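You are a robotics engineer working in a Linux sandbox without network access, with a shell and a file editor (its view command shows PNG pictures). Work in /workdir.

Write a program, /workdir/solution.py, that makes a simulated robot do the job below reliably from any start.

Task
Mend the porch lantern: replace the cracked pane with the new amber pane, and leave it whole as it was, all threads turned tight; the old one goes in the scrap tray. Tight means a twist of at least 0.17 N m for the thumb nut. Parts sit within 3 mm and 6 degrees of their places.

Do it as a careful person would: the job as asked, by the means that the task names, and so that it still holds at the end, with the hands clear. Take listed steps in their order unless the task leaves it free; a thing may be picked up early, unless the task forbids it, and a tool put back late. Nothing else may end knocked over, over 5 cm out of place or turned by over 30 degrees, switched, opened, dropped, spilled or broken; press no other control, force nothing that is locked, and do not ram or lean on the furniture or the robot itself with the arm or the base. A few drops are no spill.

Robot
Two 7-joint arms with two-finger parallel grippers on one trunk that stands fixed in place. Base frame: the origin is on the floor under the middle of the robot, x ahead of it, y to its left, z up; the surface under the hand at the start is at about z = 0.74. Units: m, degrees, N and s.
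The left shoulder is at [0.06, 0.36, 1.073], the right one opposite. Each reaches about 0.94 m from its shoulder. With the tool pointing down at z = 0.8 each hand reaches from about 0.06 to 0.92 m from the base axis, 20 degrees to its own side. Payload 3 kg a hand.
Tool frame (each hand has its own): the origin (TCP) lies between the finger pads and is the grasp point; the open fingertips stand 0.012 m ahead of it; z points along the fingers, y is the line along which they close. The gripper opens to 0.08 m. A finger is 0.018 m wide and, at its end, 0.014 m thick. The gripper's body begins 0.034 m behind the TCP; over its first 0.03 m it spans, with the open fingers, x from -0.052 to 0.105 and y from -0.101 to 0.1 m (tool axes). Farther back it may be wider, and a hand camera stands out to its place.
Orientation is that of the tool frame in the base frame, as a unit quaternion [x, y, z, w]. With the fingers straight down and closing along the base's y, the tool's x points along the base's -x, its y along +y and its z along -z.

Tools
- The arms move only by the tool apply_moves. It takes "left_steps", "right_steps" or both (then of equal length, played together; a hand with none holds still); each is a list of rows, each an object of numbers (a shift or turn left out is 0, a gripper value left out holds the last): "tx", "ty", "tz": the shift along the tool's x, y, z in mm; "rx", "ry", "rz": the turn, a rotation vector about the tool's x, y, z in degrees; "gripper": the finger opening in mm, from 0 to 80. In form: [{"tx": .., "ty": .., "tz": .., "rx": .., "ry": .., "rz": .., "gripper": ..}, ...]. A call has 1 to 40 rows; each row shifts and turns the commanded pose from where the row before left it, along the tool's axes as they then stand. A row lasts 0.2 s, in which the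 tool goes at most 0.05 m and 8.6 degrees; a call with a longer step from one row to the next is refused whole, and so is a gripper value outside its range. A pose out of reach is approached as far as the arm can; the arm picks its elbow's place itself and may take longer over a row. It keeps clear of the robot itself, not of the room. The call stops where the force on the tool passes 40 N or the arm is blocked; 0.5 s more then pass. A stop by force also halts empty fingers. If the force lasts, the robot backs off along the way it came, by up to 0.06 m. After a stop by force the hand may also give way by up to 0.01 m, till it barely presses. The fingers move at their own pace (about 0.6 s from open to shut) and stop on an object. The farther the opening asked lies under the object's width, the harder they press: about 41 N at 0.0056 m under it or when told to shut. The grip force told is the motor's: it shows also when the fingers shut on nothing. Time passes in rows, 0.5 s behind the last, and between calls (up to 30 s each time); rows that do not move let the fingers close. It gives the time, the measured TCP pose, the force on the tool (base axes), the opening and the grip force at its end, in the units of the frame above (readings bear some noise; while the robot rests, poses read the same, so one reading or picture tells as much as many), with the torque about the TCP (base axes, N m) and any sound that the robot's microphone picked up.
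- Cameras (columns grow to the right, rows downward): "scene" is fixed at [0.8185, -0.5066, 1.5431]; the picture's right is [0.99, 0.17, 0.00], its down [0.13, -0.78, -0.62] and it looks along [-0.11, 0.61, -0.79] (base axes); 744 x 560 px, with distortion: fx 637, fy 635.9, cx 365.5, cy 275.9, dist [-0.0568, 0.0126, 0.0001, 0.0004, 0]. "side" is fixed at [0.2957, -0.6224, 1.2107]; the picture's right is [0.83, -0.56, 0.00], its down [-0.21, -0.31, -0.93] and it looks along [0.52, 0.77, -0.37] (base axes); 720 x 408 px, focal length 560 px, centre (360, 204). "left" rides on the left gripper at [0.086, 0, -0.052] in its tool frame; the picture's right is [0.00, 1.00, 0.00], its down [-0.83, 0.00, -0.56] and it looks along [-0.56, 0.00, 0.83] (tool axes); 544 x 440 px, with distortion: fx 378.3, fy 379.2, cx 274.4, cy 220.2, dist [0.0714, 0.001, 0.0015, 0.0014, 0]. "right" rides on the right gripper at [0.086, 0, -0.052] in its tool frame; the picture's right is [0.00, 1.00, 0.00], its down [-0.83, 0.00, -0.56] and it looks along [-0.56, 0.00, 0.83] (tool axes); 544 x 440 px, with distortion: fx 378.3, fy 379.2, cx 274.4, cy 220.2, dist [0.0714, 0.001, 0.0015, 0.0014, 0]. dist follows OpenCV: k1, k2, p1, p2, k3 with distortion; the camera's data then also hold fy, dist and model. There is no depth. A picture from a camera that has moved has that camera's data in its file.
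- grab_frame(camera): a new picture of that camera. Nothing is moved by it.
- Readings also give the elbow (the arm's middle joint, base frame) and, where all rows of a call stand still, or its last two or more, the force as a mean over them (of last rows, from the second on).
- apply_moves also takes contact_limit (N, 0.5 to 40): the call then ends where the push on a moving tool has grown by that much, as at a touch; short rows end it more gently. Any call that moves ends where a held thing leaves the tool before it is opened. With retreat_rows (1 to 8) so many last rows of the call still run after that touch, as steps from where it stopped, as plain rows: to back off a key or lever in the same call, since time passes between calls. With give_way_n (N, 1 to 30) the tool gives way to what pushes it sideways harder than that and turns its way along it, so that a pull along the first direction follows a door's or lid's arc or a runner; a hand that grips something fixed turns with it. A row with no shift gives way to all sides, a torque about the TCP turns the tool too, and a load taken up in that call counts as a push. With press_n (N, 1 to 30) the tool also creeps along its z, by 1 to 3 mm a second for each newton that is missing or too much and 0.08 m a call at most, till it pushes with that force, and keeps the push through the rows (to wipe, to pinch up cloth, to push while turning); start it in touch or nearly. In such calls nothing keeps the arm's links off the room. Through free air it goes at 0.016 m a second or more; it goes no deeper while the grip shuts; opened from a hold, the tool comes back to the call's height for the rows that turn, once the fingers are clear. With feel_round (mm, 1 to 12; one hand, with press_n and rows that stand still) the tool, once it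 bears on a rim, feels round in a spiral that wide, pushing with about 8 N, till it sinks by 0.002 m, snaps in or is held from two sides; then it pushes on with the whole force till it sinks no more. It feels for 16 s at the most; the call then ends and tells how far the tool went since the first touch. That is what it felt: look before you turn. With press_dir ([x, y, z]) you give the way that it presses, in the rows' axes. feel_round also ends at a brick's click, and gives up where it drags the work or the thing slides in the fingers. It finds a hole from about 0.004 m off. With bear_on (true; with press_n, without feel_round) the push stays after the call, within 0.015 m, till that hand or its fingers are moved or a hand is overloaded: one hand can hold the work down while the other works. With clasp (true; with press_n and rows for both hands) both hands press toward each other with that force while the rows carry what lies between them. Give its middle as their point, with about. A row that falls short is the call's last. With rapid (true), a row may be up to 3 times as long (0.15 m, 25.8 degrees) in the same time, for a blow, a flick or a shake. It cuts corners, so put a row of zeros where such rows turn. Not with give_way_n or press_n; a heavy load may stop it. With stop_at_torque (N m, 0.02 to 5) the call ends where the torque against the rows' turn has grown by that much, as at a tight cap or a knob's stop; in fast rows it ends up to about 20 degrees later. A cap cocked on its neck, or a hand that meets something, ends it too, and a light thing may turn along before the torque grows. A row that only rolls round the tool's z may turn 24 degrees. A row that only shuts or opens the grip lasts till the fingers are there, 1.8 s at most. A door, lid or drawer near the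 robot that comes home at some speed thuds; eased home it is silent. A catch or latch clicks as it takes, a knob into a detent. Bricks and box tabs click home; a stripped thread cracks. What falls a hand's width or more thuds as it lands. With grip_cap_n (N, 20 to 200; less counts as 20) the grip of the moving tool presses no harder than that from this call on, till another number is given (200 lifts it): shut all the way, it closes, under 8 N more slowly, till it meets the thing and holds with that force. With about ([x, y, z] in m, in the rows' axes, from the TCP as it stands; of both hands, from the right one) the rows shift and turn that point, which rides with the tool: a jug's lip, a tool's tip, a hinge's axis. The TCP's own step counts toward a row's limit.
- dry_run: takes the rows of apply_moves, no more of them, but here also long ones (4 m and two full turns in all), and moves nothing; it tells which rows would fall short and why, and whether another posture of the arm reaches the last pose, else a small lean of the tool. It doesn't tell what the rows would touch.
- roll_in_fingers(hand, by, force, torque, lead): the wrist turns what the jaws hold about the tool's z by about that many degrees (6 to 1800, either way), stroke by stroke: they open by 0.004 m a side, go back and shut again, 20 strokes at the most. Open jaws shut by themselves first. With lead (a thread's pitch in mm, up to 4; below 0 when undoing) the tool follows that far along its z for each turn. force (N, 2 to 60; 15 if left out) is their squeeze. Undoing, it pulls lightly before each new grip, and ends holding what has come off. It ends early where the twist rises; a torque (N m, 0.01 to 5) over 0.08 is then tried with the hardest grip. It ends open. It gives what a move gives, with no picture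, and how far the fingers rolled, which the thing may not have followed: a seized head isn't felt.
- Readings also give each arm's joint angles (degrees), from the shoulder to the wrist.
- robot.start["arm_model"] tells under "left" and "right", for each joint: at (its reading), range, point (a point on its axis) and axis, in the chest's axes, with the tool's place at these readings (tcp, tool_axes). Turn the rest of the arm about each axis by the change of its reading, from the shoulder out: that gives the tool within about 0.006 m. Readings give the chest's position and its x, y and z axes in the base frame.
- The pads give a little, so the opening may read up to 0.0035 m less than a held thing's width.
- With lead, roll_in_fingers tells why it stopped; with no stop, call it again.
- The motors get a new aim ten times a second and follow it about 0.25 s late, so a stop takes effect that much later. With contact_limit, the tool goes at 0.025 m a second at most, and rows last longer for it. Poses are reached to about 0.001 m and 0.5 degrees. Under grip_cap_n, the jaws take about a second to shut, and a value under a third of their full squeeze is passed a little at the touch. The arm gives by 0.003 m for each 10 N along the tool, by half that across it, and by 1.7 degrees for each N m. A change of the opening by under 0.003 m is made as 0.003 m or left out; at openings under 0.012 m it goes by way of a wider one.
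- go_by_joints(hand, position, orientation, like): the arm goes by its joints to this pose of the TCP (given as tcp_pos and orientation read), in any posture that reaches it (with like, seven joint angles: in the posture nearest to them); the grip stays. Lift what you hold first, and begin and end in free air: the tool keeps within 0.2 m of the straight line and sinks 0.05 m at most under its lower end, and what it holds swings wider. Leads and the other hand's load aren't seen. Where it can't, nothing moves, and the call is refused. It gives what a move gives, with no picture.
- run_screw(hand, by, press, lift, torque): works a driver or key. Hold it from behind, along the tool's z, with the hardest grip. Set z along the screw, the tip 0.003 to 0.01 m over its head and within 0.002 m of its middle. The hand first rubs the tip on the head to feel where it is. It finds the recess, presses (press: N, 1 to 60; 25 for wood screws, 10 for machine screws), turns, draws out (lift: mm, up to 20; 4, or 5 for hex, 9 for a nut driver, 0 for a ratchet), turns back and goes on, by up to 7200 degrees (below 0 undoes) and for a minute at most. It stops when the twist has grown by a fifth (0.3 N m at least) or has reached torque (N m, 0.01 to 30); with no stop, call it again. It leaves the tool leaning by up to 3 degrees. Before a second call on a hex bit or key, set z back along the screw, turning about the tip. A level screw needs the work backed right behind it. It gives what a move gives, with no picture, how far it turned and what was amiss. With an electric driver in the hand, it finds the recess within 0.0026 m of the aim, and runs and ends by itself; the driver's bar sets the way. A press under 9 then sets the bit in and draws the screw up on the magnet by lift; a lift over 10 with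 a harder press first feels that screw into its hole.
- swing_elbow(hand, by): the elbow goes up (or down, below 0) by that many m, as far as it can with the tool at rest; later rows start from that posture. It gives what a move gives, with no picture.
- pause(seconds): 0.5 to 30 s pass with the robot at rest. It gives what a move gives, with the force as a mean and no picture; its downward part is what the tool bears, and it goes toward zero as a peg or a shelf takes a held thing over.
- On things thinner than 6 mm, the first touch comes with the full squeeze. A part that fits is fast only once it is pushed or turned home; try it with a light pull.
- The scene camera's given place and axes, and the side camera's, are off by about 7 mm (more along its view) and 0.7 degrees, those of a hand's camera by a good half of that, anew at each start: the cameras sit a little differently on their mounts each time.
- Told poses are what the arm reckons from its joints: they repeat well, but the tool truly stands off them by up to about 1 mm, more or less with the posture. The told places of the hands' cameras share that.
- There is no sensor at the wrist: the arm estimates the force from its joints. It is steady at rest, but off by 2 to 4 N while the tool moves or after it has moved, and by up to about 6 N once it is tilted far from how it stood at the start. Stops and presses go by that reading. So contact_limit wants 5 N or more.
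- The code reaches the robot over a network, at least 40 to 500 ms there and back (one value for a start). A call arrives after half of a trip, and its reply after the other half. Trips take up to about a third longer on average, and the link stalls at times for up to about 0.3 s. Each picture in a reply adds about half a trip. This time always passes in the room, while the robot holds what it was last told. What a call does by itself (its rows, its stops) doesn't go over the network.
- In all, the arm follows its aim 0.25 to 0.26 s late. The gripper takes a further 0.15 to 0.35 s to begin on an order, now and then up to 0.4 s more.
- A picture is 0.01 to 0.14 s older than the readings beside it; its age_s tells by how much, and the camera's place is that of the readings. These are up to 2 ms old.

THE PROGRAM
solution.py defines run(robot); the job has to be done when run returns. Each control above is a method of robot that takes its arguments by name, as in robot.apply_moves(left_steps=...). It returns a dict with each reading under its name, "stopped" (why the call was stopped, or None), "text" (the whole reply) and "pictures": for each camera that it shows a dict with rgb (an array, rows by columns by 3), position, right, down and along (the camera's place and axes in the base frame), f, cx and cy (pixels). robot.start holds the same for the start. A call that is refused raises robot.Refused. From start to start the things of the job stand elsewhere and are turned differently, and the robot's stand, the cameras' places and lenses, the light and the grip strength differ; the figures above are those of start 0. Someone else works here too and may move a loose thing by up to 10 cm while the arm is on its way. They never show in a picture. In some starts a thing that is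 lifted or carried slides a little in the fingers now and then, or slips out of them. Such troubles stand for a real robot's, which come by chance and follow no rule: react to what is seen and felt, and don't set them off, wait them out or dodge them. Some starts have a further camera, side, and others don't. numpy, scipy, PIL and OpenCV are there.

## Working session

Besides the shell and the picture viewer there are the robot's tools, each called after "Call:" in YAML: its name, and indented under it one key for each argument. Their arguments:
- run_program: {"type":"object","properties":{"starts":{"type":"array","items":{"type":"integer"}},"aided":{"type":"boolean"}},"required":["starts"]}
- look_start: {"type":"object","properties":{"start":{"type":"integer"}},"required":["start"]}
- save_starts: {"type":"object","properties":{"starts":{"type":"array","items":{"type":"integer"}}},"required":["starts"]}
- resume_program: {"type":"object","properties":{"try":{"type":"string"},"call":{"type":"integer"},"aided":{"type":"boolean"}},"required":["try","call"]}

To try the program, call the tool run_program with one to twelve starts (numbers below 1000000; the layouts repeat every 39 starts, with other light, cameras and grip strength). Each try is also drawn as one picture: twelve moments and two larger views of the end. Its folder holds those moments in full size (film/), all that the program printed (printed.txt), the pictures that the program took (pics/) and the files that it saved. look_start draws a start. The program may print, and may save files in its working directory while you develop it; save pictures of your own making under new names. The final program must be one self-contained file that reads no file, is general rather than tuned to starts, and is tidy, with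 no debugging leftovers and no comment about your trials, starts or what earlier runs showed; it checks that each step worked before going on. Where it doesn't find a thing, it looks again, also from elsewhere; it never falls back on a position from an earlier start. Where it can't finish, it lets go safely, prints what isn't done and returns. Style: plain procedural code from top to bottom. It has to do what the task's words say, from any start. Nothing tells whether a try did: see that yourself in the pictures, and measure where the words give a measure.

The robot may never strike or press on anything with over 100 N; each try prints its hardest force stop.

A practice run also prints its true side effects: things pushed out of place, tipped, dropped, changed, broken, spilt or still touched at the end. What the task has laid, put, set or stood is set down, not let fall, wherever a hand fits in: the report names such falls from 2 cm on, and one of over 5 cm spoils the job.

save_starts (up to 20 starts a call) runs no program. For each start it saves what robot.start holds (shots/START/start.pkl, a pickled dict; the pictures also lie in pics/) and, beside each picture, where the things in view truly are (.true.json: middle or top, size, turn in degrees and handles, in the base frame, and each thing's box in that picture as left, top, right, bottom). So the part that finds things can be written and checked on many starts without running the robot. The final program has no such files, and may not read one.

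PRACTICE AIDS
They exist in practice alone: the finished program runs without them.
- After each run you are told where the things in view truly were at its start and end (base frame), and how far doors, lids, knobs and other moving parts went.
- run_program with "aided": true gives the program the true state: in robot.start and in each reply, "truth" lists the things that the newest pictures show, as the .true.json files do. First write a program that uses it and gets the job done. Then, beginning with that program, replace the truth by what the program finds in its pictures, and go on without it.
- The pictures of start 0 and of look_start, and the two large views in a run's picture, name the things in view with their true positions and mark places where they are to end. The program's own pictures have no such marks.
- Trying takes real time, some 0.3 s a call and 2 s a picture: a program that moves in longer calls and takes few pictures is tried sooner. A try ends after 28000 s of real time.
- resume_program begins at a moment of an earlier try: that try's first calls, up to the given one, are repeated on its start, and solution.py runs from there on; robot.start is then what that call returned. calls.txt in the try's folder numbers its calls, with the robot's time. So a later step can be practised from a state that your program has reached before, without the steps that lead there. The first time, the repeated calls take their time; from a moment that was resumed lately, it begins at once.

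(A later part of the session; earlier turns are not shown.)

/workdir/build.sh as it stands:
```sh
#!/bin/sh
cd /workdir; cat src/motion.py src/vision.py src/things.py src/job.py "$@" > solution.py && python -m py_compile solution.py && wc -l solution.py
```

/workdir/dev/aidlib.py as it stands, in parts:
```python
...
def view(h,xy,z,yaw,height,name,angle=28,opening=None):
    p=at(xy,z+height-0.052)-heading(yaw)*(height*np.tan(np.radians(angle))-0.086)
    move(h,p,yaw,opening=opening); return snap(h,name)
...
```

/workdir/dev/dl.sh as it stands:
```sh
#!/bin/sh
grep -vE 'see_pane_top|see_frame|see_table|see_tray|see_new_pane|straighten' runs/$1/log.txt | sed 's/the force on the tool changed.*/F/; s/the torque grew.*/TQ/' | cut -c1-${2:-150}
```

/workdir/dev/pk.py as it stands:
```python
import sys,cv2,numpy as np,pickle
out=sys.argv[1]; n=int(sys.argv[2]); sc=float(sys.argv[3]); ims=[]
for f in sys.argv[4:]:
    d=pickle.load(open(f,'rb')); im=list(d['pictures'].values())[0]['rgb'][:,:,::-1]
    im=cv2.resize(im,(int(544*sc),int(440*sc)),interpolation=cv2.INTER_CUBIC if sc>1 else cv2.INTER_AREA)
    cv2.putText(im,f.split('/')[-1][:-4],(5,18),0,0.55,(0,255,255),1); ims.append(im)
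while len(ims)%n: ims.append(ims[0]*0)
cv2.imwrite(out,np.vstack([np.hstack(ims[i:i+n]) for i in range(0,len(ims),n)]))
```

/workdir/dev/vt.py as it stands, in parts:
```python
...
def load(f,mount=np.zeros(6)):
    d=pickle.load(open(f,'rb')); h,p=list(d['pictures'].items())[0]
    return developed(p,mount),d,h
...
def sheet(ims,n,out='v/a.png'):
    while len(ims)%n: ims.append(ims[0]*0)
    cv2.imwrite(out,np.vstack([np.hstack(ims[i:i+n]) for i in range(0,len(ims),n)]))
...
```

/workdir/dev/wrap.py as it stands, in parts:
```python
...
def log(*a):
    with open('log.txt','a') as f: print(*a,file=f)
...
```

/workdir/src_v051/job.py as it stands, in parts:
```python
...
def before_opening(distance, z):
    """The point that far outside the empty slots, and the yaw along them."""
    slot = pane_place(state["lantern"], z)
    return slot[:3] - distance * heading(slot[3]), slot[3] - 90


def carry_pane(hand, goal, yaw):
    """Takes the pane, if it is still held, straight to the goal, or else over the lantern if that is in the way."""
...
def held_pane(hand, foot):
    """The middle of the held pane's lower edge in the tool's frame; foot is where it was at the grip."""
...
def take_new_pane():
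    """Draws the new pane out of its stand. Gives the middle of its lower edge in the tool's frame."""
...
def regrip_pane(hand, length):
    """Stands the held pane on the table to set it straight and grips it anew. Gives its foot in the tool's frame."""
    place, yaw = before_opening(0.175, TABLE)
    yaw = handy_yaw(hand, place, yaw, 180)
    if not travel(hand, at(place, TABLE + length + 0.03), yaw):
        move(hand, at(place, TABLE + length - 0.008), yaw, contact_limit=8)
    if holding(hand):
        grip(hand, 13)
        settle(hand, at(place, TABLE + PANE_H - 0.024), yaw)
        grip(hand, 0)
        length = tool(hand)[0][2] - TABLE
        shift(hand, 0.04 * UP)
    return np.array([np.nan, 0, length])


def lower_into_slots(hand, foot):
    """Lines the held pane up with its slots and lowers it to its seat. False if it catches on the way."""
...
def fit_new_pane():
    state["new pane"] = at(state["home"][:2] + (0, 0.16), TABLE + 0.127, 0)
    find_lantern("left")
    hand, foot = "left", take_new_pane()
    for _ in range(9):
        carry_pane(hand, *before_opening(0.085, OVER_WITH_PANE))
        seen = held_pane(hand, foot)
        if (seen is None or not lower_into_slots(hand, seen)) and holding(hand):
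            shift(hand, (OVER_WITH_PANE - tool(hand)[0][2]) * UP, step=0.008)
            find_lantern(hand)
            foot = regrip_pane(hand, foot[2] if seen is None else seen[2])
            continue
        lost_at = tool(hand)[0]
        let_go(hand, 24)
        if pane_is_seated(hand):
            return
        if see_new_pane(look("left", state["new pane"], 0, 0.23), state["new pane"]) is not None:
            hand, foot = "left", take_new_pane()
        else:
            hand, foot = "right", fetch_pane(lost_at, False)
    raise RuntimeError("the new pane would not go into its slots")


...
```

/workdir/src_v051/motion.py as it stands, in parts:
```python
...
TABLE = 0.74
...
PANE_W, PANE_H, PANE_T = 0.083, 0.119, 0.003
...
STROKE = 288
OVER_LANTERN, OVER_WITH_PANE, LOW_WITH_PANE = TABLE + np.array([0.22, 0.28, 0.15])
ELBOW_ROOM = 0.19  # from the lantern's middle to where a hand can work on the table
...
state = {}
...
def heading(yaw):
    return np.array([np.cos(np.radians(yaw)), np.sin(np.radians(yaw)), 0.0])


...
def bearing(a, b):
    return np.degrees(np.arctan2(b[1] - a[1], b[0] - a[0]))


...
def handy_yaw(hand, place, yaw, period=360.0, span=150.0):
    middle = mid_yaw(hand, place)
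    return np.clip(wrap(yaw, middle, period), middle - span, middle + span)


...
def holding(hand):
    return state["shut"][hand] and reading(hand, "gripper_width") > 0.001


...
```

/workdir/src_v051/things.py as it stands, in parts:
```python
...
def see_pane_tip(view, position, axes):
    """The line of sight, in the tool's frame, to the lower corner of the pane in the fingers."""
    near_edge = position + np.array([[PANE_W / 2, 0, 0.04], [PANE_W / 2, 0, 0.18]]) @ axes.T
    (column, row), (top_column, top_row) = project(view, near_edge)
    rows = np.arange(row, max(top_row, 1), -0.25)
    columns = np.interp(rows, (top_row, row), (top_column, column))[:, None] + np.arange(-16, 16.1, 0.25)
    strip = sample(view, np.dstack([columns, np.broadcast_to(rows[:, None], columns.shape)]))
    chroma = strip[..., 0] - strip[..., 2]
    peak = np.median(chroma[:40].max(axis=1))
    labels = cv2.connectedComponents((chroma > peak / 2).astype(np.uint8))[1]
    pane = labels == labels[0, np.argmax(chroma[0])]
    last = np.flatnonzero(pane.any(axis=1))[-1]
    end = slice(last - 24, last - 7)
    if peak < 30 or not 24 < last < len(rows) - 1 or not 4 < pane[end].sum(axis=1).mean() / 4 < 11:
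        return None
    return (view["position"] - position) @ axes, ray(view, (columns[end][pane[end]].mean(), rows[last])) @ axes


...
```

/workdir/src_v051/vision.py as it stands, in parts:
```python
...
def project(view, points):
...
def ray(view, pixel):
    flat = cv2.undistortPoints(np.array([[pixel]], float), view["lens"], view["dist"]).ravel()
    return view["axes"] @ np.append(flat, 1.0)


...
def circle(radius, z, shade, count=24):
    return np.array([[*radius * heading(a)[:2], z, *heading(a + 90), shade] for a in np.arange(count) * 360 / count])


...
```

View /workdir/v/a.png

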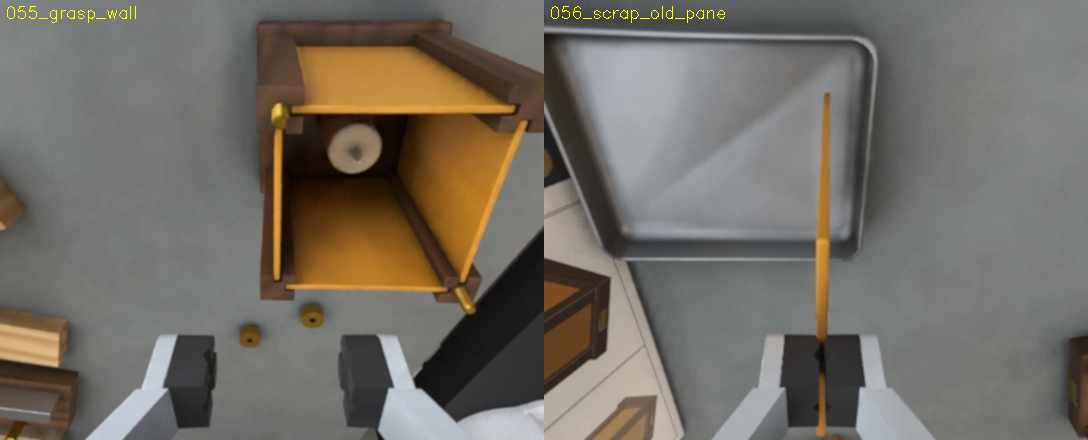

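```bash
cd /workdir && cat dev/vt.py; grep -n -A22 'regrip_pane t1243' runs/052_start40/log.txt | grep -v see_pane_top | cut -c1-150; python - <<'E'
import sys; sys.path.insert(0,'dev')
import pickle,glob,numpy as np
for n in (79,81,83,85,89,93,97,101,105):
    d=pickle.load(open(glob.glob('runs/052_start40/%03d_*.pkl'%n)[0],'rb'))
    print(n,np.round(d['right_tcp_pos'],4),np.round(d['right_orientation'],4))
    for t in d['truth']:
        if t['name']=='lantern frame' or (t['name']=='amber pane' and t['centre'][2]>0.85): print('   ',{k:v for k,v in t.items() if k not in('box','size')})
print(d['mount'])
E
python dev/pk.py v/a.png 3 0.9 runs/052_start40/{079,081,085,097,103,105}_*.pkl
```

```text
import sys,glob,pickle,time,numpy as np,cv2
exec(open('src/motion.py').read()); exec(open('src/vision.py').read()); exec(open('src/things.py').read())
np.set_printoptions(precision=2,suppress=True,linewidth=200)
def load(f,mount=np.zeros(6)):
    d=pickle.load(open(f,'rb')); h,p=list(d['pictures'].items())[0]
    return developed(p,mount),d,h
def tr(d,name): return [t for t in d['truth'] if t['name']==name and 'centre' in t]
def draw(view,outl,sc=1.0,txt=''):
    im=np.clip(255*(np.clip(view['rgb'],0,255)/255)**0.75,0,255).astype(np.uint8)[:,:,::-1]; im=cv2.resize(im,None,fx=sc,fy=sc,interpolation=cv2.INTER_CUBIC)
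    if outl is not None:
        m=edges(view,outl,2); ok=m[2]&(np.abs(misses(view,outl,m))<1)
        for p,o in zip(project(view,outl[:,:3]),ok):
            if np.abs(p).max()<2000: cv2.circle(im,tuple(((p+0.5)*sc*16-8).astype(int)),int(16*max(1,sc/2)),(0,255,0) if o else (0,0,255),-1,cv2.LINE_AA,4)
    cv2.putText(im,txt,(4,14),0,0.45,(0,255,255),1); return im
def sheet(ims,n,out='v/a.png'):
    while len(ims)%n: ims.append(ims[0]*0)
    cv2.imwrite(out,np.vstack([np.hstack(ims[i:i+n]) for i in range(0,len(ims),n)]))
def tpose(t,dz): return np.array([*t['centre'][:2],t['centre'][2]-dz,t['yaw']+90.])
def calib(run,ROOF,verbose=False):
    fs=sorted(glob.glob(run+'/*_mend.pkl'))[3:]; M={}
    for h in('left','right'):
        L=[load(f) for f in fs]; L=[l for l in L if l[2]==h]
        if not L: continue
        T=tpose(tr(L[0][1],'lantern roof')[0],0.027)
        ps=[match(l[0],ROOF,T,0.012,4,0.004)[0] for l in L]
        m,p=solve_mount([l[0] for l in L],ROOF,ps,np.zeros(6)); M[h]=m; M[h+'p']=p
        if verbose:
            e=np.array([fit(mounted(l[0],m),ROOF,p,0.004)[0]-p for l in L])*[1000,1000,1000,1]
            print(run[5:],h[0],m*[1000,1000,1000,1,1,1],'err',(p-T)[[0,1,3]]*[1000,1000,1],'scatter',np.abs(e).max(0))
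    return M
def mm_off(v,O,reach=5):
    m=edges(v,O,reach); n=np.cross(O[:,3:6],UP); g=((project(v,O[:,:3]+0.001*n)-project(v,O[:,:3]))*m[1]).sum(1)
    return np.where(m[2],-misses(v,O,m)/g,np.nan)
MM=pickle.load(open('dev/mounts.pkl','rb'))
def loadc(f):
    v,d,h=load(f); return mounted(v,MM[f.rsplit('/',1)[0],h]),d,h
def L(f):
    if '*' in f: f=sorted(glob.glob(f))[0]
    d=pickle.load(open(f,'rb')); h,p=list(d['pictures'].items())[0]
    return developed(p,d['mount']),d,h
def P(run,n): return L('runs/%s/%03d_*.pkl'%(run,n))
248: > regrip_pane t1243 right 0.0951
249-  ! t1257 r [0.6634 0.0096 0.8355] y87 w0.0025 the force on the tool changed by as much as was aske
250- regrip_pane #102 [nan 0.0000 0.0952]
251- held_pane #103 [0.0005 0.0011 0.0952]
252- > lower_into_slots t1265 right [0.0005 0.0011 0.0952]
253-  see_frame #104 [0.4432 0.0200 0.8781 -183.0] q0.74 T:frame d[-0.8, 0.0] z0.815 y88 t0
254-  see_frame #105 [0.4432 0.0196 0.8782 -183.0] q0.72 T:frame d[-0.8, -0.4] z0.815 y88 t0
255- lower_into_slots #105 True
256-  straighten r 4.5s [-10  29  53 121 -33  46 -23] [ 48   7  -8 117   1  56 -46] [  1.  -1. 119.] 
257-  see_frame #106 [0.4428 0.0198 0.8782 -183.4] q0.80 T:frame d[-1.2, -0.2] z0.815 y87 t0
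258-  see_cracks #107 0
260- pane_is_seated #107 True
261-> put_roof_on t1304
262- see_roof #108 [0.3611 -0.1595 0.7401 -178.8] q0.78 T:roof d[-1.9, 0.5] z0.767 y91 t0
263- see_frame #109 [0.4427 0.0197 0.8780 -183.5] q0.81 T:frame d[-1.3, -0.3] z0.815 y87 t0
264- see_roof #110 [0.3617 -0.1597 0.7403 -178.9] q0.91 T:roof d[-1.3, 0.3] z0.767 y91 t0
265- grasp ok t1330 [0.3614 -0.1598 0.7784] w0.0328
266- see_held_roof #111 None
267- ! t1340 r [0.4435 0.0195 0.9169] y61 w0.0328 the force on the tool changed by as much as was aske
268- see_roof #112 [0.4424 0.0203 0.8781 -183.2] q0.91 T:roof d[-1.6, 0.3] z0.905 y87 t0
269- see_stud #113 [0.4865 -0.0289 0.8910]
270- see_stud #114 [0.3994 0.0677 0.8910]
79 [0.5733 0.0254 1.019 ] [-0.706  0.708  0.     0.001]
    {'name': 'amber pane', 'centre': [0.572, 0.027, 0.98], 'yaw': -90.0, 'tilt': 180, 'foot_top_z': [0.92, 1.04]}
    {'name': 'lantern frame', 'centre': [0.443, 0.025, 0.815], 'yaw': 90.0, 'tilt': 0, 'foot_top_z': [0.74, 0.891]}
81 [0.4895 0.0238 0.9799] [ 0.709 -0.705 -0.001 -0.001]
    {'name': 'amber pane', 'centre': [0.49, 0.026, 0.942], 'yaw': -90.0, 'tilt': 180, 'foot_top_z': [0.882, 1.001]}
    {'name': 'lantern frame', 'centre': [0.443, 0.025, 0.815], 'yaw': 90.0, 'tilt': 0, 'foot_top_z': [0.74, 0.891]}
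83 [0.5714 0.0242 1.0206] [ 0.71  -0.705 -0.001 -0.001]
    {'name': 'amber pane', 'centre': [0.572, 0.027, 0.985], 'yaw': -90.0, 'tilt': 180, 'foot_top_z': [0.926, 1.045]}
    {'name': 'lantern frame', 'centre': [0.443, 0.025, 0.815], 'yaw': 90.0, 'tilt': 0, 'foot_top_z': [0.74, 0.891]}
85 [0.4884 0.0214 0.978 ] [-0.705  0.709  0.001  0.001]
    {'name': 'amber pane', 'centre': [0.489, 0.023, 0.943], 'yaw': -90.0, 'tilt': 180, 'foot_top_z': [0.883, 1.002]}
    {'name': 'lantern frame', 'centre': [0.443, 0.025, 0.815], 'yaw': 90.0, 'tilt': 0, 'foot_top_z': [0.74, 0.891]}
89 [0.4882 0.022  0.9777] [-0.7    0.714 -0.001 -0.001]
    {'name': 'amber pane', 'centre': [0.489, 0.022, 0.942], 'yaw': -91.0, 'tilt': 180, 'foot_top_z': [0.883, 1.002]}
    {'name': 'lantern frame', 'centre': [0.443, 0.024, 0.815], 'yaw': 90.0, 'tilt': 0, 'foot_top_z': [0.74, 0.891]}
93 [0.4896 0.0203 0.9777] [-0.698  0.716  0.001  0.   ]
    {'name': 'amber pane', 'centre': [0.489, 0.021, 0.943], 'yaw': -91.0, 'tilt': 180, 'foot_top_z': [0.883, 1.002]}
    {'name': 'lantern frame', 'centre': [0.444, 0.023, 0.815], 'yaw': 89.0, 'tilt': 0, 'foot_top_z': [0.74, 0.891]}
97 [0.4888 0.0198 0.9782] [-0.698  0.716 -0.002  0.001]
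    {'name': 'amber pane', 'centre': [0.489, 0.021, 0.943], 'yaw': -91.0, 'tilt': 180, 'foot_top_z': [0.883, 1.002]}
    {'name': 'lantern frame', 'centre': [0.444, 0.023, 0.815], 'yaw': 89.0, 'tilt': 0, 'foot_top_z': [0.74, 0.891]}
101 [0.4902 0.0189 0.9779] [-0.695  0.719  0.     0.   ]
    {'name': 'amber pane', 'centre': [0.49, 0.019, 0.943], 'yaw': -92.0, 'tilt': 180, 'foot_top_z': [0.883, 1.002]}
    {'name': 'lantern frame', 'centre': [0.444, 0.022, 0.815], 'yaw': 88.0, 'tilt': 0, 'foot_top_z': [0.74, 0.891]}
105 [0.4905 0.0179 0.9784] [-0.69   0.724 -0.001  0.001]
    {'name': 'amber pane', 'centre': [0.491, 0.017, 0.943], 'yaw': -93.0, 'tilt': 180, 'foot_top_z': [0.883, 1.002]}
    {'name': 'lantern frame', 'centre': [0.444, 0.02, 0.815], 'yaw': 88.0, 'tilt': 0, 'foot_top_z': [0.74, 0.891]}
[ 0.00244702  0.00184422  0.00501925 -0.23248423 -0.20323722  0.51546859]
```

View /workdir/v/a.png

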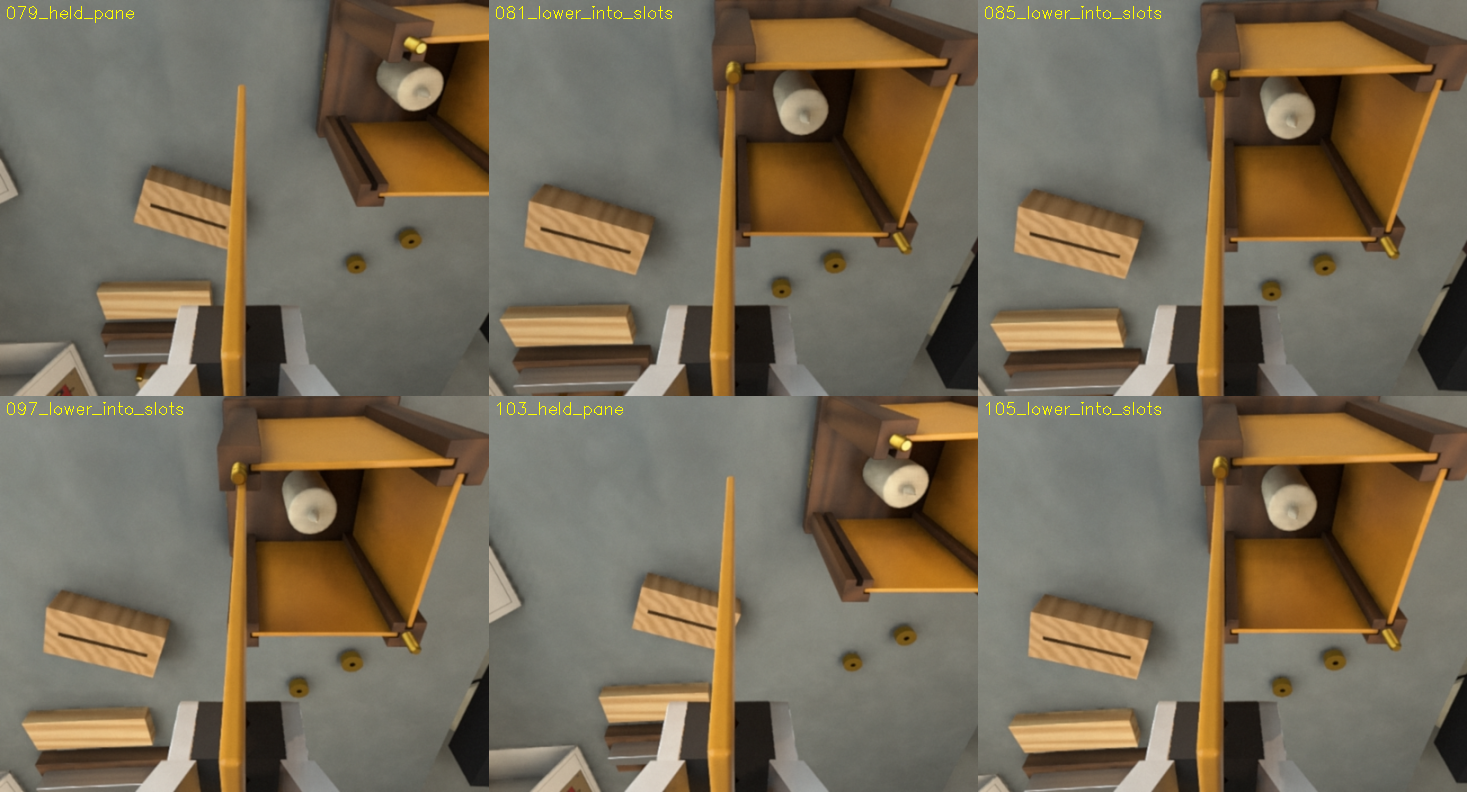

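```bash
cd /workdir && cat > dev/slot_err.py <<'E'
import sys,glob,pickle,re,numpy as np
exec(open('src/motion.py').read())
rows=[]
for lg in sorted(glob.glob('runs/0[3-9]*/log.txt')):
    run=lg.rsplit('/',1)[0]; L=open(lg).read().split('\n')
    for i,l in enumerate(L):
        m=re.search(r'> lower_into_slots t\d+ (\w+) \[(\S+) (\S+) (\S+)\]',l)
        if not m: continue
        hand=m[1]; foot=np.array([float(x) for x in m.groups()[1:]])
        fr=[x for x in L[i+1:i+3] if 'see_frame' in x and '[' in x]
        res=[x for x in L[i+1:i+8] if re.search(r'lower_into_slots #',x)]
        if len(fr)<2 or not res: continue
        n=int(re.search(r'#(\d+)',fr[1])[1]); est=np.array([float(x) for x in re.search(r'\[(.*?)\]',fr[1])[1].split()])
        f=glob.glob(run+'/%03d_*.pkl'%n)
        if not f: continue
        d=pickle.load(open(f[0],'rb'))
        if not d.get('truth'): continue
        P=[t for t in d['truth'] if t['name']=='amber pane' and t['centre'][2]>0.9]; F=[t for t in d['truth'] if t['name']=='lantern frame']
        if not P or not F: continue
        ax=Rotation.from_quat(d[hand+'_orientation']).as_matrix(); tcp=np.array(d[hand+'_tcp_pos'])
        e1=(np.array(P[0]['centre'])-tcp)@ax-foot; e2=(np.array(F[0]['centre'])-est[:3])@ax
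        rows.append((hand,run[5:],'True' in res[0],foot[0]*1000,e1[0]*1000,e2[0]*1000,(e1-e2)[0]*1000,(e1-e2)[1]*1000))
for h in('left','right'):
    R=[r for r in rows if r[0]==h]; A=np.array([r[3:] for r in R]); print(h,len(R),'mean',A.mean(0).round(2),'sd',A.std(0).round(2))
    for r in R:
        if not r[2] or abs(r[6])>1.3: print('  ',r[1],r[2],np.round(r[3:],1))
E
python dev/slot_err.py
```

```text
left 25 mean [-0.39  0.66 -0.28  0.94  0.01] sd [0.84 0.85 0.57 0.71 0.39]
   040_start26 True [-1.4  1.3 -0.4  1.7 -0.5]
   050_start31 True [-0.8  1.5 -0.1  1.6  0. ]
   050_start35 False [-2.5  3.   0.7  2.3  0.7]
   050_start36 True [-0.1  1.6 -0.5  2.1  0.4]
   050_start37 True [-1.1  0.9 -0.8  1.7 -0.3]
   052_start43 True [-1.2  1.  -0.6  1.5 -0.3]
   052_start44 True [-1.8  2.1  0.   2.1 -0.2]
   052_start45 True [-0.5  1.1 -0.3  1.4 -0.1]
right 11 mean [-2.19  0.9  -0.07  0.97 -0.42] sd [2.03 0.74 0.75 0.91 0.63]
   048_start26 True [-2.   1.4  0.1  1.3 -0.4]
   052_start40 False [-1.3 -0.8 -0.5 -0.3 -1.2]
   052_start40 False [-2.9  1.4 -0.7  2.1 -0.7]
   052_start40 False [-1.9  1.8 -0.8  2.6 -0.7]
   052_start40 False [-1.3  0.7 -0.2  0.8  1. ]
   052_start40 False [-1.7  0.4 -0.8  1.3  0.5]
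   052_start40 False [-0.9  0.8 -0.6  1.5  0.1]
```

```bash
cd /workdir && cat > dev/tip_view.py <<'E'
exec(open('dev/vt.py').read())
import re
ims=[]
for lg in sorted(glob.glob('runs/05[02]*/log.txt')):
    run=lg.rsplit('/',1)[0]; Ls=open(lg).read().split('\n')
    for i,l in enumerate(Ls):
        m=re.search(r'> lower_into_slots t\d+ (\w+) \[(\S+) (\S+) (\S+)\]',l)
        if not m: continue
        n=int(re.search(r'#(\d+)',Ls[i-1])[1]); v,d,h=P(run[5:],n); foot=np.array([float(x) for x in m.groups()[1:]])
        ax=Rotation.from_quat(d[h+'_orientation']).as_matrix(); tcp=np.array(d[h+'_tcp_pos'])
        T=[t for t in d['truth'] if t['name']=='amber pane' and t['centre'][2]>0.9][0]
        tl=(np.array(T['centre'])-tcp)@ax
        pe=project(v,tcp+ax@(foot+(PANE_W/2,0,0))); pt=project(v,tcp+ax@(tl+(PANE_W/2,0,PANE_H/2)))
        c=np.round(pe).astype(int); im=np.clip(v['rgb'][c[1]-14:c[1]+22,c[0]-14:c[0]+14],0,255).astype(np.uint8)[:,:,::-1]
        im=cv2.resize(im,None,fx=5,fy=5,interpolation=cv2.INTER_NEAREST)
        for p,col in((pe,(0,0,255)),(pt,(0,255,0))): cv2.circle(im,tuple(((p-c+14.5)*5).astype(int)),2,col,-1)
        cv2.putText(im,'%s %.1f/%.1f'%(run[-2:],foot[0]*1000,tl[0]*1000),(2,12),0,0.42,(255,255,255),1)
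        cv2.putText(im,'z %.1f/%.1f'%(foot[2]*1000,(tl[2]+PANE_H/2)*1000),(2,175),0,0.42,(255,255,255),1)
        ims.append(im)
sheet(ims,9)
E
python dev/tip_view.py
```

```text
(no output)
```

View /workdir/v/a.png

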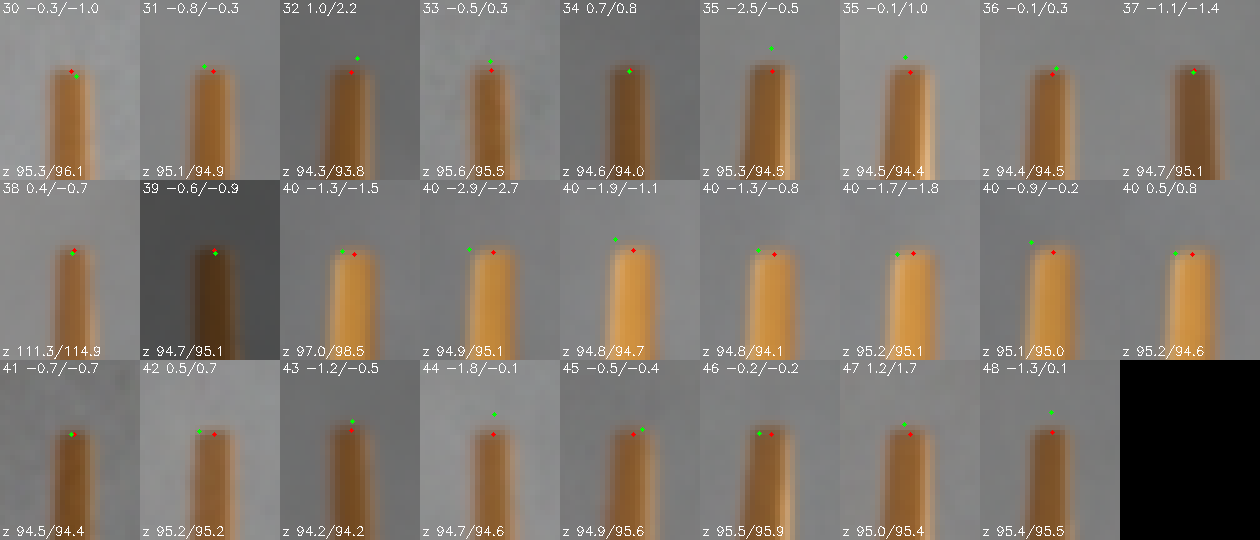

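```bash
cd /workdir && python - <<'E'
import re
def sub(f,a,b):
    s=open(f).read(); assert s.count(a)==1,(f,a,s.count(a)); open(f,'w').write(s.replace(a,b))
sub('src/motion.py','TABLE + np.array([0.22, 0.28, 0.15])','TABLE + np.array([0.22, 0.29, 0.17])')
sub('src/things.py','''    return (view["position"] - position) @ axes, ray(view, (columns[end][pane[end]].mean(), rows[last])) @ axes
''','''    tip = columns[end][pane[end]].mean(), rows[last] - 1.5  # blur shortens the thin edge
    return (view["position"] - position) @ axes, ray(view, tip) @ axes
''')
sub('src/job.py','''    hand, foot = "left", take_new_pane()
    for _ in range(9):
        carry_pane(hand, *before_opening(0.085, OVER_WITH_PANE))
        seen = held_pane(hand, foot)
        if (seen is None or not lower_into_slots(hand, seen)) and holding(hand):
''','''    hand, foot, catches = "left", take_new_pane(), 0
    for _ in range(12):
        carry_pane(hand, *before_opening(0.085, OVER_WITH_PANE))
        seen, aside = held_pane(hand, foot), (0, 0.0013, -0.0013)[catches % 3]
        if (seen is None or not lower_into_slots(hand, seen + (aside, 0, 0))) and holding(hand):
            catches += 1
''')
E
python dev/res.py 052_start42 49 "state['roofed']=False
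scrap_old_pane()"; sed -n 70,80p runs/052_start42/log.txt | cut -c1-120
```

```text
1600 solution.py
call ['270', '575.0'] clock 574.8
 free_place #46 [0.3576 -0.1716]
 > park_roof t536 [0.3576 -0.1716]
  see_roof #47 [0.4351 0.0126 0.8781 196.9] q0.84 T:roof d[-0.9, 0.6] z0.905 y107 t0
  see_roof #48 [0.4359 0.0127 0.8784 196.7] q0.87 T:roof d[-0.1, 0.7] z0.905 y107 t0
  grasp ok t554 [0.4359 0.0129 0.9166] w0.0331
   ! t567 r [0.3574 -0.1714 0.7789] y67 w0.0331 the force on the tool changed by as much as was aske
  set_down #48 True
  see_roof #49 [0.3575 -0.1712 0.7401 197.6] q0.76 T:roof d[0.5, 0.8] z0.767 y108 t0
> scrap_old_pane t575
 straighten r 3.9s [ 20 -37  22 169  18  47  26] [ 37 -42   1 165   1  58  37] [-0. -0. 60.] 
 see_tray #50 [0.7079 -0.1893 0.7400 -0.2911] q0.60 T:tray d[-0.1, 0.7] z0.752 y-90 t0
```

Call:
resume_program:
  try: "052_start42"
  call: 270
  aided: true

```text
start 42: the program ran to its end; ended at 658 s after 44 calls; force stops 0; side effects: lantern frame was pushed out of place; picture: runs/053_start42/film.png
truly, at the start (base frame, m): amber pane middle [0.722, 0.175, 0.807], turned 35.0 degrees; amber pane middle [0.678, -0.001, 0.817], turned 0.0 degrees; amber pane middle [0.678, 0.091, 0.817], turned -180.0 degrees; lantern roof middle [0.678, 0.045, 0.905], turned -90.0 degrees; thumb nut middle [0.632, 0.091, 0.889], turned -90.0 degrees; thumb nut middle [0.724, -0.001, 0.889], turned -90.0 degrees; cracked pane middle [0.632, 0.045, 0.817], turned -90.0 degrees; scrap tray top [0.708, -0.19, 0.744], turned -90.0 degrees; aluminum fence middle [0.698, 0.417, 0.766], turned 0.0 degrees; pine blank middle [0.698, 0.333, 0.749], turned 0.0 degrees; stop peg middle [0.658, 0.468, 0.767], turned -90.0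 degrees; peg holder middle [0.698, 0.44, 0.75], turned -90.0 degrees; pane stand middle [0.72, 0.178, 0.755], turned 35.0 degrees; stop peg middle [0.738, 0.468, 0.767], turned -90.0 degrees; scrap tray middle [0.708, -0.19, 0.752], turned -90.0 degrees; star knob middle [0.57, 0.545, 0.752], turned 90.0 degrees
truly, at the end (base frame, m): amber pane middle [0.722, 0.175, 0.807], turned 35.0 degrees; amber pane middle [0.423, 0.056, 0.817], turned -163.0 degrees; amber pane middle [0.392, -0.002, 0.817], turned -73.0 degrees; amber pane middle [0.45, -0.032, 0.817], turned 17.0 degrees; lantern roof middle [0.357, -0.172, 0.767], turned 108.0 degrees; thumb nut middle [0.434, 0.265, 0.747], turned 146.0 degrees; thumb nut middle [0.381, 0.215, 0.747], turned -157.0 degrees; cracked pane middle [0.725, -0.19, 0.745], turned 90.0 degrees; scrap tray top [0.708, -0.19, 0.744], turned -90.0 degrees; scrap tray middle [0.708, -0.19, 0.752], turned -90.0 degrees; lantern leaflet middle [0.927, -0.102, 0.873], turned -94.0 degrees; lantern frame middle [0.436, 0.012, 0.815], turned 107.0 degrees; star knob middle [0.57, 0.545, 0.752], turned 90.0 degrees; pane stand middle [0.72, 0.178, 0.755], turned 35.0 degrees; stop peg middle [0.658, 0.468, 0.767], turned -90.0 degrees
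ok
clock 657.4 pics 9 cpu 7
```

```bash
cd /workdir && sh dev/dl.sh 053_start42; grep see_tray runs/053_start42/log.txt; python - <<'E'
import pickle,glob
for run,ns in(('052_start42',(55,56,57)),('053_start42',(6,7,8))):
  for n in ns:
    d=pickle.load(open(glob.glob('runs/%s/%03d_*.pkl'%(run,n))[0],'rb'))
    print(run,n,d['right_tcp_pos'],[(t['name'],t.get('centre'),t.get('tilt'),t.get('foot_top_z')) for t in d['truth'] if t['name'] in('cracked pane','scrap tray') and 'centre' in t])
E
```

```text
> scrap_old_pane t576
 see_cracks #3 0.09745
 > fetch_pane t593 [0.4357 0.0126 0.8780 197.0] True
  see_cracks #5 0.09901
  grasp ok t619 [0.4796 0.0254 0.8593] w0.0025
 fetch_pane #6 [0.0000 0.0000 0.1010]
 held_pane #8 [0.0000 0.0005 0.1110]
 > lay_in_tray t630 right [0.7071 -0.1910 0.7401 -0.1220] 0.111
  ! t636 r [0.7455 -0.1907 0.8561] y90 w0.0023 F
 lies_in_tray #9 True
 see_tray #1 [0.7078 -0.1894 0.7400 -0.2747] q0.60 T:tray d[-0.2, 0.6] z0.752 y-90 t0
 see_tray #7 [0.7071 -0.1910 0.7401 -0.1220] q0.46 T:tray d[-0.9, -1.0] z0.752 y-90 t0
052_start42 55 [0.4798, 0.0257, 0.9608] [('cracked pane', [0.48, 0.025, 0.817], 0, [0.758, 0.877]), ('scrap tray', [0.708, -0.19, 0.752], 0, [0.74, 0.765])]
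052_start42 56 [0.7069, -0.1894, 0.8895] [('cracked pane', [0.706, -0.19, 0.822], 1, [0.762, 0.881]), ('scrap tray', [0.761, -0.192, 0.752], 0, [0.74, 0.765])]
052_start42 57 [0.7069, -0.1894, 0.8895] [('cracked pane', [0.706, -0.189, 0.822], 1, [0.762, 0.881]), ('scrap tray', [0.761, -0.192, 0.752], 0, [0.74, 0.765])]
053_start42 6 [0.48, 0.0261, 0.9599] [('cracked pane', [0.48, 0.025, 0.817], 0, [0.758, 0.877]), ('scrap tray', [0.708, -0.19, 0.752], 0, [0.74, 0.765])]
053_start42 7 [0.7083, -0.1899, 0.91] [('cracked pane', [0.708, -0.189, 0.853], 1, [0.793, 0.913]), ('scrap tray', [0.708, -0.19, 0.752], 0, [0.74, 0.765])]
053_start42 8 [0.7083, -0.1899, 0.91] [('cracked pane', [0.708, -0.189, 0.853], 1, [0.793, 0.913]), ('scrap tray', [0.708, -0.19, 0.752], 0, [0.74, 0.765])]
```

```bash
cd /workdir && python - <<'E'
def sub(f,a,b):
    s=open(f).read(); assert s.count(a)==1,(f,a,s.count(a)); open(f,'w').write(s.replace(a,b))
sub('src/job.py','''    """Stands the held pane on the table to set it straight and grips it anew. Gives its foot in the tool's frame."""
    place, yaw = before_opening(0.175, TABLE)
    yaw = handy_yaw(hand, place, yaw, 180)
''','''    """Stands the held pane where the lantern stood, to set it straight, and grips it anew. Gives its foot in the tool's frame."""
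    ahead = bearing(state["work"], state["home"])
    place = state["lantern"][:3] + 0.22 * heading(ahead)
    yaw = handy_yaw(hand, place, ahead + 90, 180)
''')
E
sh dev/dl.sh 052_start41 130 | awk '/put_nuts_on/{p=1} p' | head -75
```

```text
> put_nuts_on t1095
 see_roof #95 [0.5449 -0.0500 0.8780 -177.9] q0.96 T:roof d[-0.1, -0.0] z0.905 y92 t0
 > start_nut t1104 1
  > fetch_nut t1104
   see_nuts_on #96 ([0.5872 -0.1022 0.7490],[0.5334 0.1907 0.7490],[0.4429 0.1477 0.7490])
   > centre_nut t1107 [0.4429 0.1477 0.7490]
    see_nuts_on #97 ([0.4453 0.1502 0.7490])
    grasp ok t1124 [0.4460 0.1501 0.7545] w0.0229
    see_nut #98 None q0.98
    > turn_nut_over t1135 True
     free_place #99 [0.5209 0.3340]
      ! t1153 l [0.5205 0.3337 0.7538] y87 w0.0229 F
     set_down #99 True
     > roll_nut t1156 [0.5209 0.3340] 86.77 (0.006,0,0.0096)
      ! t1166 l [0.5218 0.3419 0.7738] y87 w0.0 the held thing left the tool; the commanded pose is 
      ! t1167 l [0.5220 0.3449 0.7630] y87 w0.0 F
     > roll_nut t1170 [0.5209 0.3340] 86.77 (-0.003,0,0.007)
   centre_nut #99 False
   see_nuts_on #100 ([0.5330 0.1897 0.7490],[0.5180 0.3303 0.7490])
   > centre_nut t1198 [0.5180 0.3303 0.7490]
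    see_nuts_on #101 ([0.5168 0.3275 0.7490])
    grasp ok t1217 [0.5165 0.3280 0.7552] w0.0218
    see_nut #102 None q0.29
    > turn_nut_over t1227 True
     free_place #103 [0.5189 0.3340]
      ! t1246 l [0.5188 0.3339 0.7553] y87 w0.0208 F
     set_down #103 True
     > roll_nut t1248 [0.5189 0.3340] 86.76 (0.006,0,0.0096)
     > roll_nut t1267 [0.5189 0.3340] 86.76 (-0.003,0,0.007)
      ! t1280 l [0.5187 0.3361 0.7574] y87 w0.0 F
   centre_nut #103 False
   see_nuts_on #104 ([0.5331 0.1899 0.7490],[0.5182 0.3530 0.7490])
   > centre_nut t1288 [0.5182 0.3530 0.7490]
    see_nuts_on #105 ([0.5217 0.3553 0.7490])
    grasp ok t1307 [0.5215 0.3554 0.7547] w0.0221
    see_nut #106 None q1.00
    > turn_nut_over t1317 True
     free_place #107 [0.5129 0.3340]
      ! t1335 l [0.5127 0.3333 0.7559] y87 w0.0213 F
     set_down #107 True
     > roll_nut t1338 [0.5129 0.3340] 86.71 (0.006,0,0.0096)
     > roll_nut t1356 [0.5129 0.3340] 86.71 (-0.003,0,0.007)
      ! t1369 l [0.5133 0.3369 0.7605] y87 w0.0 F
   centre_nut #107 False
   see_nuts_on #108 ([0.5330 0.1901 0.7490],[0.5147 0.3547 0.7490])
   > centre_nut t1377 [0.5147 0.3547 0.7490]
    see_nuts_on #109 ([0.5143 0.3539 0.7490])
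    grasp ok t1396 [0.5146 0.3536 0.7545] w0.0216
    see_nut #110 [0.5150 0.3540 0.7540 -5.3] q0.40 T:nut d[0.0, 0.0] z0.747 y-19 t0
   centre_nut #110 True
  ! t1410 l [0.5105 0.2669 0.9595] y-17 w0.0 the held thing left the tool; the commanded pose is 
  see_stud #111 None
 start_nut #111 False
 > clear_roof t1410
  see_roof #112 [0.5448 -0.0498 0.8781 -177.9] q0.94 T:roof d[-0.2, 0.2] z0.905 y92 t0
  see_nuts_on #113 ()
  see_nuts_on #114 ()
 see_roof #115 [0.5452 -0.0498 0.8781 -177.9] q0.93 T:roof d[0.2, 0.2] z0.905 y92 t0
 > start_nut t1434 1
  > fetch_nut t1434
   see_nuts_on #116 ([0.5673 0.4287 0.7490],[0.5332 0.1899 0.7490])
   > centre_nut t1438 [0.5332 0.1899 0.7490]
    see_nuts_on #117 ([0.5330 0.1897 0.7490])
    grasp ok t1461 [0.5328 0.1904 0.7551] w0.0226
    see_nut #118 [0.5336 0.1907 0.7540 -10.6] q0.38 T:nut d[0.6, -0.3] z0.747 y149 t0
   centre_nut #118 True
  see_stud #119 [0.4973 -0.0073 0.8910]
  ! t1482 l [0.4971 -0.0068 0.9028] y59 w0.0224 F
  spin -90 of -90 Tz 0.150 > 0.220 Fz 5.4
  > lantern_turn t1487
   see_roof #120 [0.5449 -0.0507 0.8781 -177.6] q0.95 T:roof d[-0.1, -0.7] z0.905 y93 t0
  lantern_turn #120 0.3139
  see_nut #121 [0.4972 -0.0068 0.9020 17.3] q0.44 T:nut d[0.2, 0.2] z0.895 y163 t0
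 start_nut #121 True
 > tighten t1498 1
```

```bash
cd /workdir && for r in 39 43 46; do echo "== $r"; awk '/> tighten/{p=1} /> start_nut|put_lantern_back/{p=0} p' runs/052_start$r/log.txt | grep -E 'tighten|spin|lantern_turn #|see_nut #.*|!' | grep -v 'see_nut.*0.8960' | sed 's/the torque.*/TQ/' | cut -c1-110; done
```

```text
== 39
 > tighten t822 1
  see_nut #87 [0.4426 0.0705 0.9018 37.1] q0.60 T:nut d[-0.4, 0.5] z0.895 y-160 t0
   ! t850 l [0.4430 0.0717 0.9024] y-134 w0.0216 TQ
  lantern_turn #88 -0.5387
  spin -45 of -45 Tz -0.080 > 0.020 Fz 8.2
  spin -20 of -20 Tz 0.020 > 0.090 Fz 7.4
  lantern_turn #90 0.2184
  spin -45 of -45 Tz -0.040 > 0.100 Fz 7.0
  spin -20 of -20 Tz 0.100 > 0.050 Fz 7.2
  lantern_turn #92 -9.752
  see_nut #93 [0.4421 0.0703 0.8958 -6.2] q0.79 T:nut d[0.1, 0.3] z0.889 y-114 t0
 tighten #93 True
 > tighten t1034 0
  see_nut #101 [0.5227 -0.0283 0.9018 24.6] q0.38 T:nut d[-0.3, 0.7] z0.895 y-145 t0
  lantern_turn #102 -1.143
  spin -45 of -45 Tz 0.030 > -0.080 Fz 6.1
  spin -20 of -20 Tz -0.080 > -0.110 Fz 7.3
  lantern_turn #104 0.06901
  ! t1156 l [0.5233 -0.0285 0.9013] y-48 w0.0216 TQ
  spin -16 of -45 Tz -0.020 > -0.060 Fz 1.9
  spin -19 of -20 Tz -0.060 > 0.150 Fz 1.5
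  lantern_turn #106 -10.22
  see_nut #107 [0.5229 -0.0283 0.8958 7.1] q0.81 T:nut d[-0.1, 0.7] z0.889 y-88 t0
 tighten #107 True
== 43
 > tighten t972 1
  see_nut #81 [0.4434 0.0698 0.9018 48.5] q0.67 T:nut d[-0.6, -0.2] z0.895 y-157 t0
  lantern_turn #82 -0.4949
  see_nut #83 [0.4436 0.0699 0.8961 -0.0689] q0.35 T:nut d[-0.4, -0.1] z0.889 y15 t0
  spin -45 of -45 Tz 0.130 > 0.060 Fz 7.8
  spin -20 of -20 Tz 0.060 > 0.200 Fz 7.8
  lantern_turn #84 -0.01182
  ! t1120 l [0.4437 0.0685 0.9012] y-71 w0.0216 TQ
  spin -43 of -45 Tz 0.180 > -0.050 Fz 1.3
  spin -20 of -20 Tz -0.050 > 0.290 Fz 1.6
  lantern_turn #86 -15.92
  see_nut #87 [0.4441 0.0696 0.8962 -0.6567] q0.77 T:nut d[0.1, -0.4] z0.889 y-113 t0
 tighten #87 True
 > tighten t1226 0
  see_nut #95 [0.5070 -0.0442 0.9018 39.5] q0.38 T:nut d[0.0, -0.2] z0.895 y-145 t0
  lantern_turn #96 -1.031
  spin -45 of -45 Tz 0.210 > 0.310 Fz 5.5
  spin -20 of -20 Tz 0.310 > 0.200 Fz 5.5
  lantern_turn #98 -0.1005
  ! t1378 l [0.5078 -0.0446 0.9017] y-59 w0.0216 TQ
  spin -26 of -45 Tz 0.110 > 0.050 Fz 0.8
  spin -19 of -20 Tz 0.050 > 0.220 Fz 0.3
  lantern_turn #100 -7.889
  ! t1401 l [0.5080 -0.0451 0.9010] y-39 w0.0216 TQ
  spin -6 of -45 Tz 0.200 > 0.100 Fz 0.3
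  spin -20 of -20 Tz 0.100 > 0.190 Fz 0.7
  lantern_turn #102 -21.16
  see_nut #103 [0.5072 -0.0447 0.8958 -7.1] q0.81 T:nut d[0.2, 0.3] z0.889 y-125 t0
 tighten #103 True
== 46
 > tighten t820 1
  see_nut #82 [0.3959 0.0705 0.9018 38.4] q0.60 T:nut d[0.9, 0.5] z0.895 y171 t0
  lantern_turn #83 0.232
  spin -45 of -45 Tz 0.090 > 0.020 Fz 6.0
  spin -20 of -20 Tz 0.020 > 0.060 Fz 7.9
  lantern_turn #85 -0.05826
  spin -45 of -45 Tz 0.020 > 0.120 Fz 6.2
  spin -20 of -20 Tz 0.120 > 0.240 Fz 6.7
  lantern_turn #87 0.08294
  ! t969 l [0.3965 0.0694 0.9023] y-40 w0.0219 TQ
  spin -8 of -45 Tz 0.020 > -0.100 Fz -1.8
  spin -20 of -20 Tz -0.100 > 0.070 Fz -0.7
  lantern_turn #89 -20
  see_nut #90 [0.3967 0.0703 0.8958 -1.1179] q0.81 T:nut d[0.7, 1.3] z0.889 y-165 t0
 tighten #90 True
 > tighten t1046 0
  see_nut #98 [0.4564 -0.0457 0.9018 18.3] q0.38 T:nut d[0.4, 1.3] z0.895 y-180 t0
   ! t1091 l [0.4566 -0.0467 0.9011] y-64 w0.0216 TQ
   ! t1099 l [0.4561 -0.0462 0.9008] y-119 w0.0231 TQ
   ! t1127 l [0.4566 -0.0457 0.9009] y13 w0.0228 TQ
  lantern_turn #99 -1.219
  spin -45 of -45 Tz -0.030 > 0.090 Fz 4.0
  spin -20 of -20 Tz 0.090 > 0.010 Fz 5.3
  lantern_turn #101 -0.009543
  spin -44 of -45 Tz 0.100 > -0.020 Fz 5.0
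  spin -20 of -20 Tz -0.020 > 0.070 Fz 2.2
  lantern_turn #103 -4.025
  ! t1202 l [0.4579 -0.0465 0.9004] y-62 w0.0216 TQ
  spin -25 of -45 Tz 0.050 > -0.170 Fz 0.0
  spin -19 of -20 Tz -0.170 > 0.230 Fz -1.9
  lantern_turn #105 -22.97
  see_nut #106 [0.4578 -0.0455 0.8958 -22.1] q0.79 T:nut d[0.8, 1.5] z0.889 y-148 t0
 tighten #106 True
```

```bash
cd /workdir && ls dev | tr '\n' ' '; echo; ls runs | cut -d_ -f1 | uniq -c | tr -s ' \n' ' '; echo; grep -il -E 'torque|Tz' dev/*.py; python - <<'E'
import pickle,glob
d=pickle.load(open(glob.glob('runs/052_start46/106_*.pkl')[0],'rb'))
for t in d['truth']: print({k:v for k,v in t.items()})
print(d['text'][:1500])
E
```

```text
aid1.py aid2.py aidlib.py arm.py base.py col.py dl.sh drop.sh e1.py e2.py e3.py e4.py e5.py e6.py e7.py e8.py e9.py ev.sh h_test.py inject.py job_aided.py lg.sh mkdrop.sh motion_aided.py mounts.pkl orth.py pk.py res.py slot_err.py t_carry.py t_drop.py t_edge.py t_flip.py t_nut.py t_slip.py t_wide.py tile.py tip_view.py truthsee.py v_pane.py vis0.py vt.py wrap.py 
 1 003 1 004 1 005 1 006 1 007 1 008 4 009 1 010 1 011 1 012 1 013 3 014 8 015 4 016 8 017 8 018 8 019 1 020 1 021 1 022 1 023 1 024 1 025 1 026 1 027 1 028 4 029 1 030 1 031 1 032 1 033 1 034 1 035 1 036 1 037 1 038 1 039 6 040 1 041 1 042 1 043 1 044 1 045 1 046 1 047 1 048 1 049 9 050 1 051 10 052 1 053 
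dev/aid1.py
dev/aid2.py
dev/aidlib.py
dev/base.py
dev/e2.py
dev/e7.py
dev/e8.py
dev/h_test.py
dev/job_aided.py
dev/motion_aided.py
dev/t_carry.py
dev/t_drop.py
dev/wrap.py
{'name': 'amber pane', 'centre': [0.49, -0.015, 0.817], 'size': [0.083, 0.003, 0.119], 'yaw': -136.0, 'tilt': 0, 'foot_top_z': [0.758, 0.877]}
{'name': 'amber pane', 'centre': [0.491, 0.051, 0.817], 'size': [0.083, 0.003, 0.119], 'yaw': 134.0, 'tilt': 0, 'foot_top_z': [0.758, 0.877]}
{'name': 'amber pane', 'centre': [0.426, 0.052, 0.817], 'size': [0.083, 0.003, 0.119], 'yaw': -136.0, 'tilt': 0, 'foot_top_z': [0.758, 0.877]}
{'name': 'amber pane', 'centre': [0.425, -0.014, 0.817], 'size': [0.083, 0.003, 0.119], 'yaw': -46.0, 'tilt': 1, 'foot_top_z': [0.758, 0.877]}
{'name': 'lantern roof', 'centre': [0.458, 0.018, 0.905], 'size': [0.128, 0.128, 0.054], 'yaw': 44.0, 'tilt': 0, 'foot_top_z': [0.878, 0.932]}
{'name': 'thumb nut', 'centre': [0.457, -0.047, 0.889], 'size': [0.024, 0.024, 0.014], 'yaw': -148.0, 'tilt': 0, 'foot_top_z': [0.882, 0.896]}
{'name': 'thumb nut', 'centre': [0.459, 0.084, 0.889], 'size': [0.024, 0.024, 0.014], 'yaw': 167.0, 'tilt': 0, 'foot_top_z': [0.882, 0.896]}
{'name': 'cracked pane', 'centre': [0.725, -0.191, 0.745], 'size': [0.083, 0.003, 0.119], 'yaw': 90.0, 'tilt': 90, 'foot_top_z': [0.744, 0.747]}
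{'name': 'scrap tray', 'top': [0.708, -0.19, 0.744], 'size': [0.124, 0.154], 'yaw': -90.0}
{'name': 'lantern frame', 'centre': [0.458, 0.018, 0.815], 'size': [0.12, 0.12, 0.151], 'yaw': 44.0, 'tilt': 0, 'foot_top_z': [0.74, 0.891]}
{'name': 'scrap tray', 'centre': [0.708, -0.19, 0.752], 'size': [0.13, 0.16, 0.025], 'yaw': -90.0, 'tilt': 0, 'foot_top_z': [0.74, 0.765]}
taken
```

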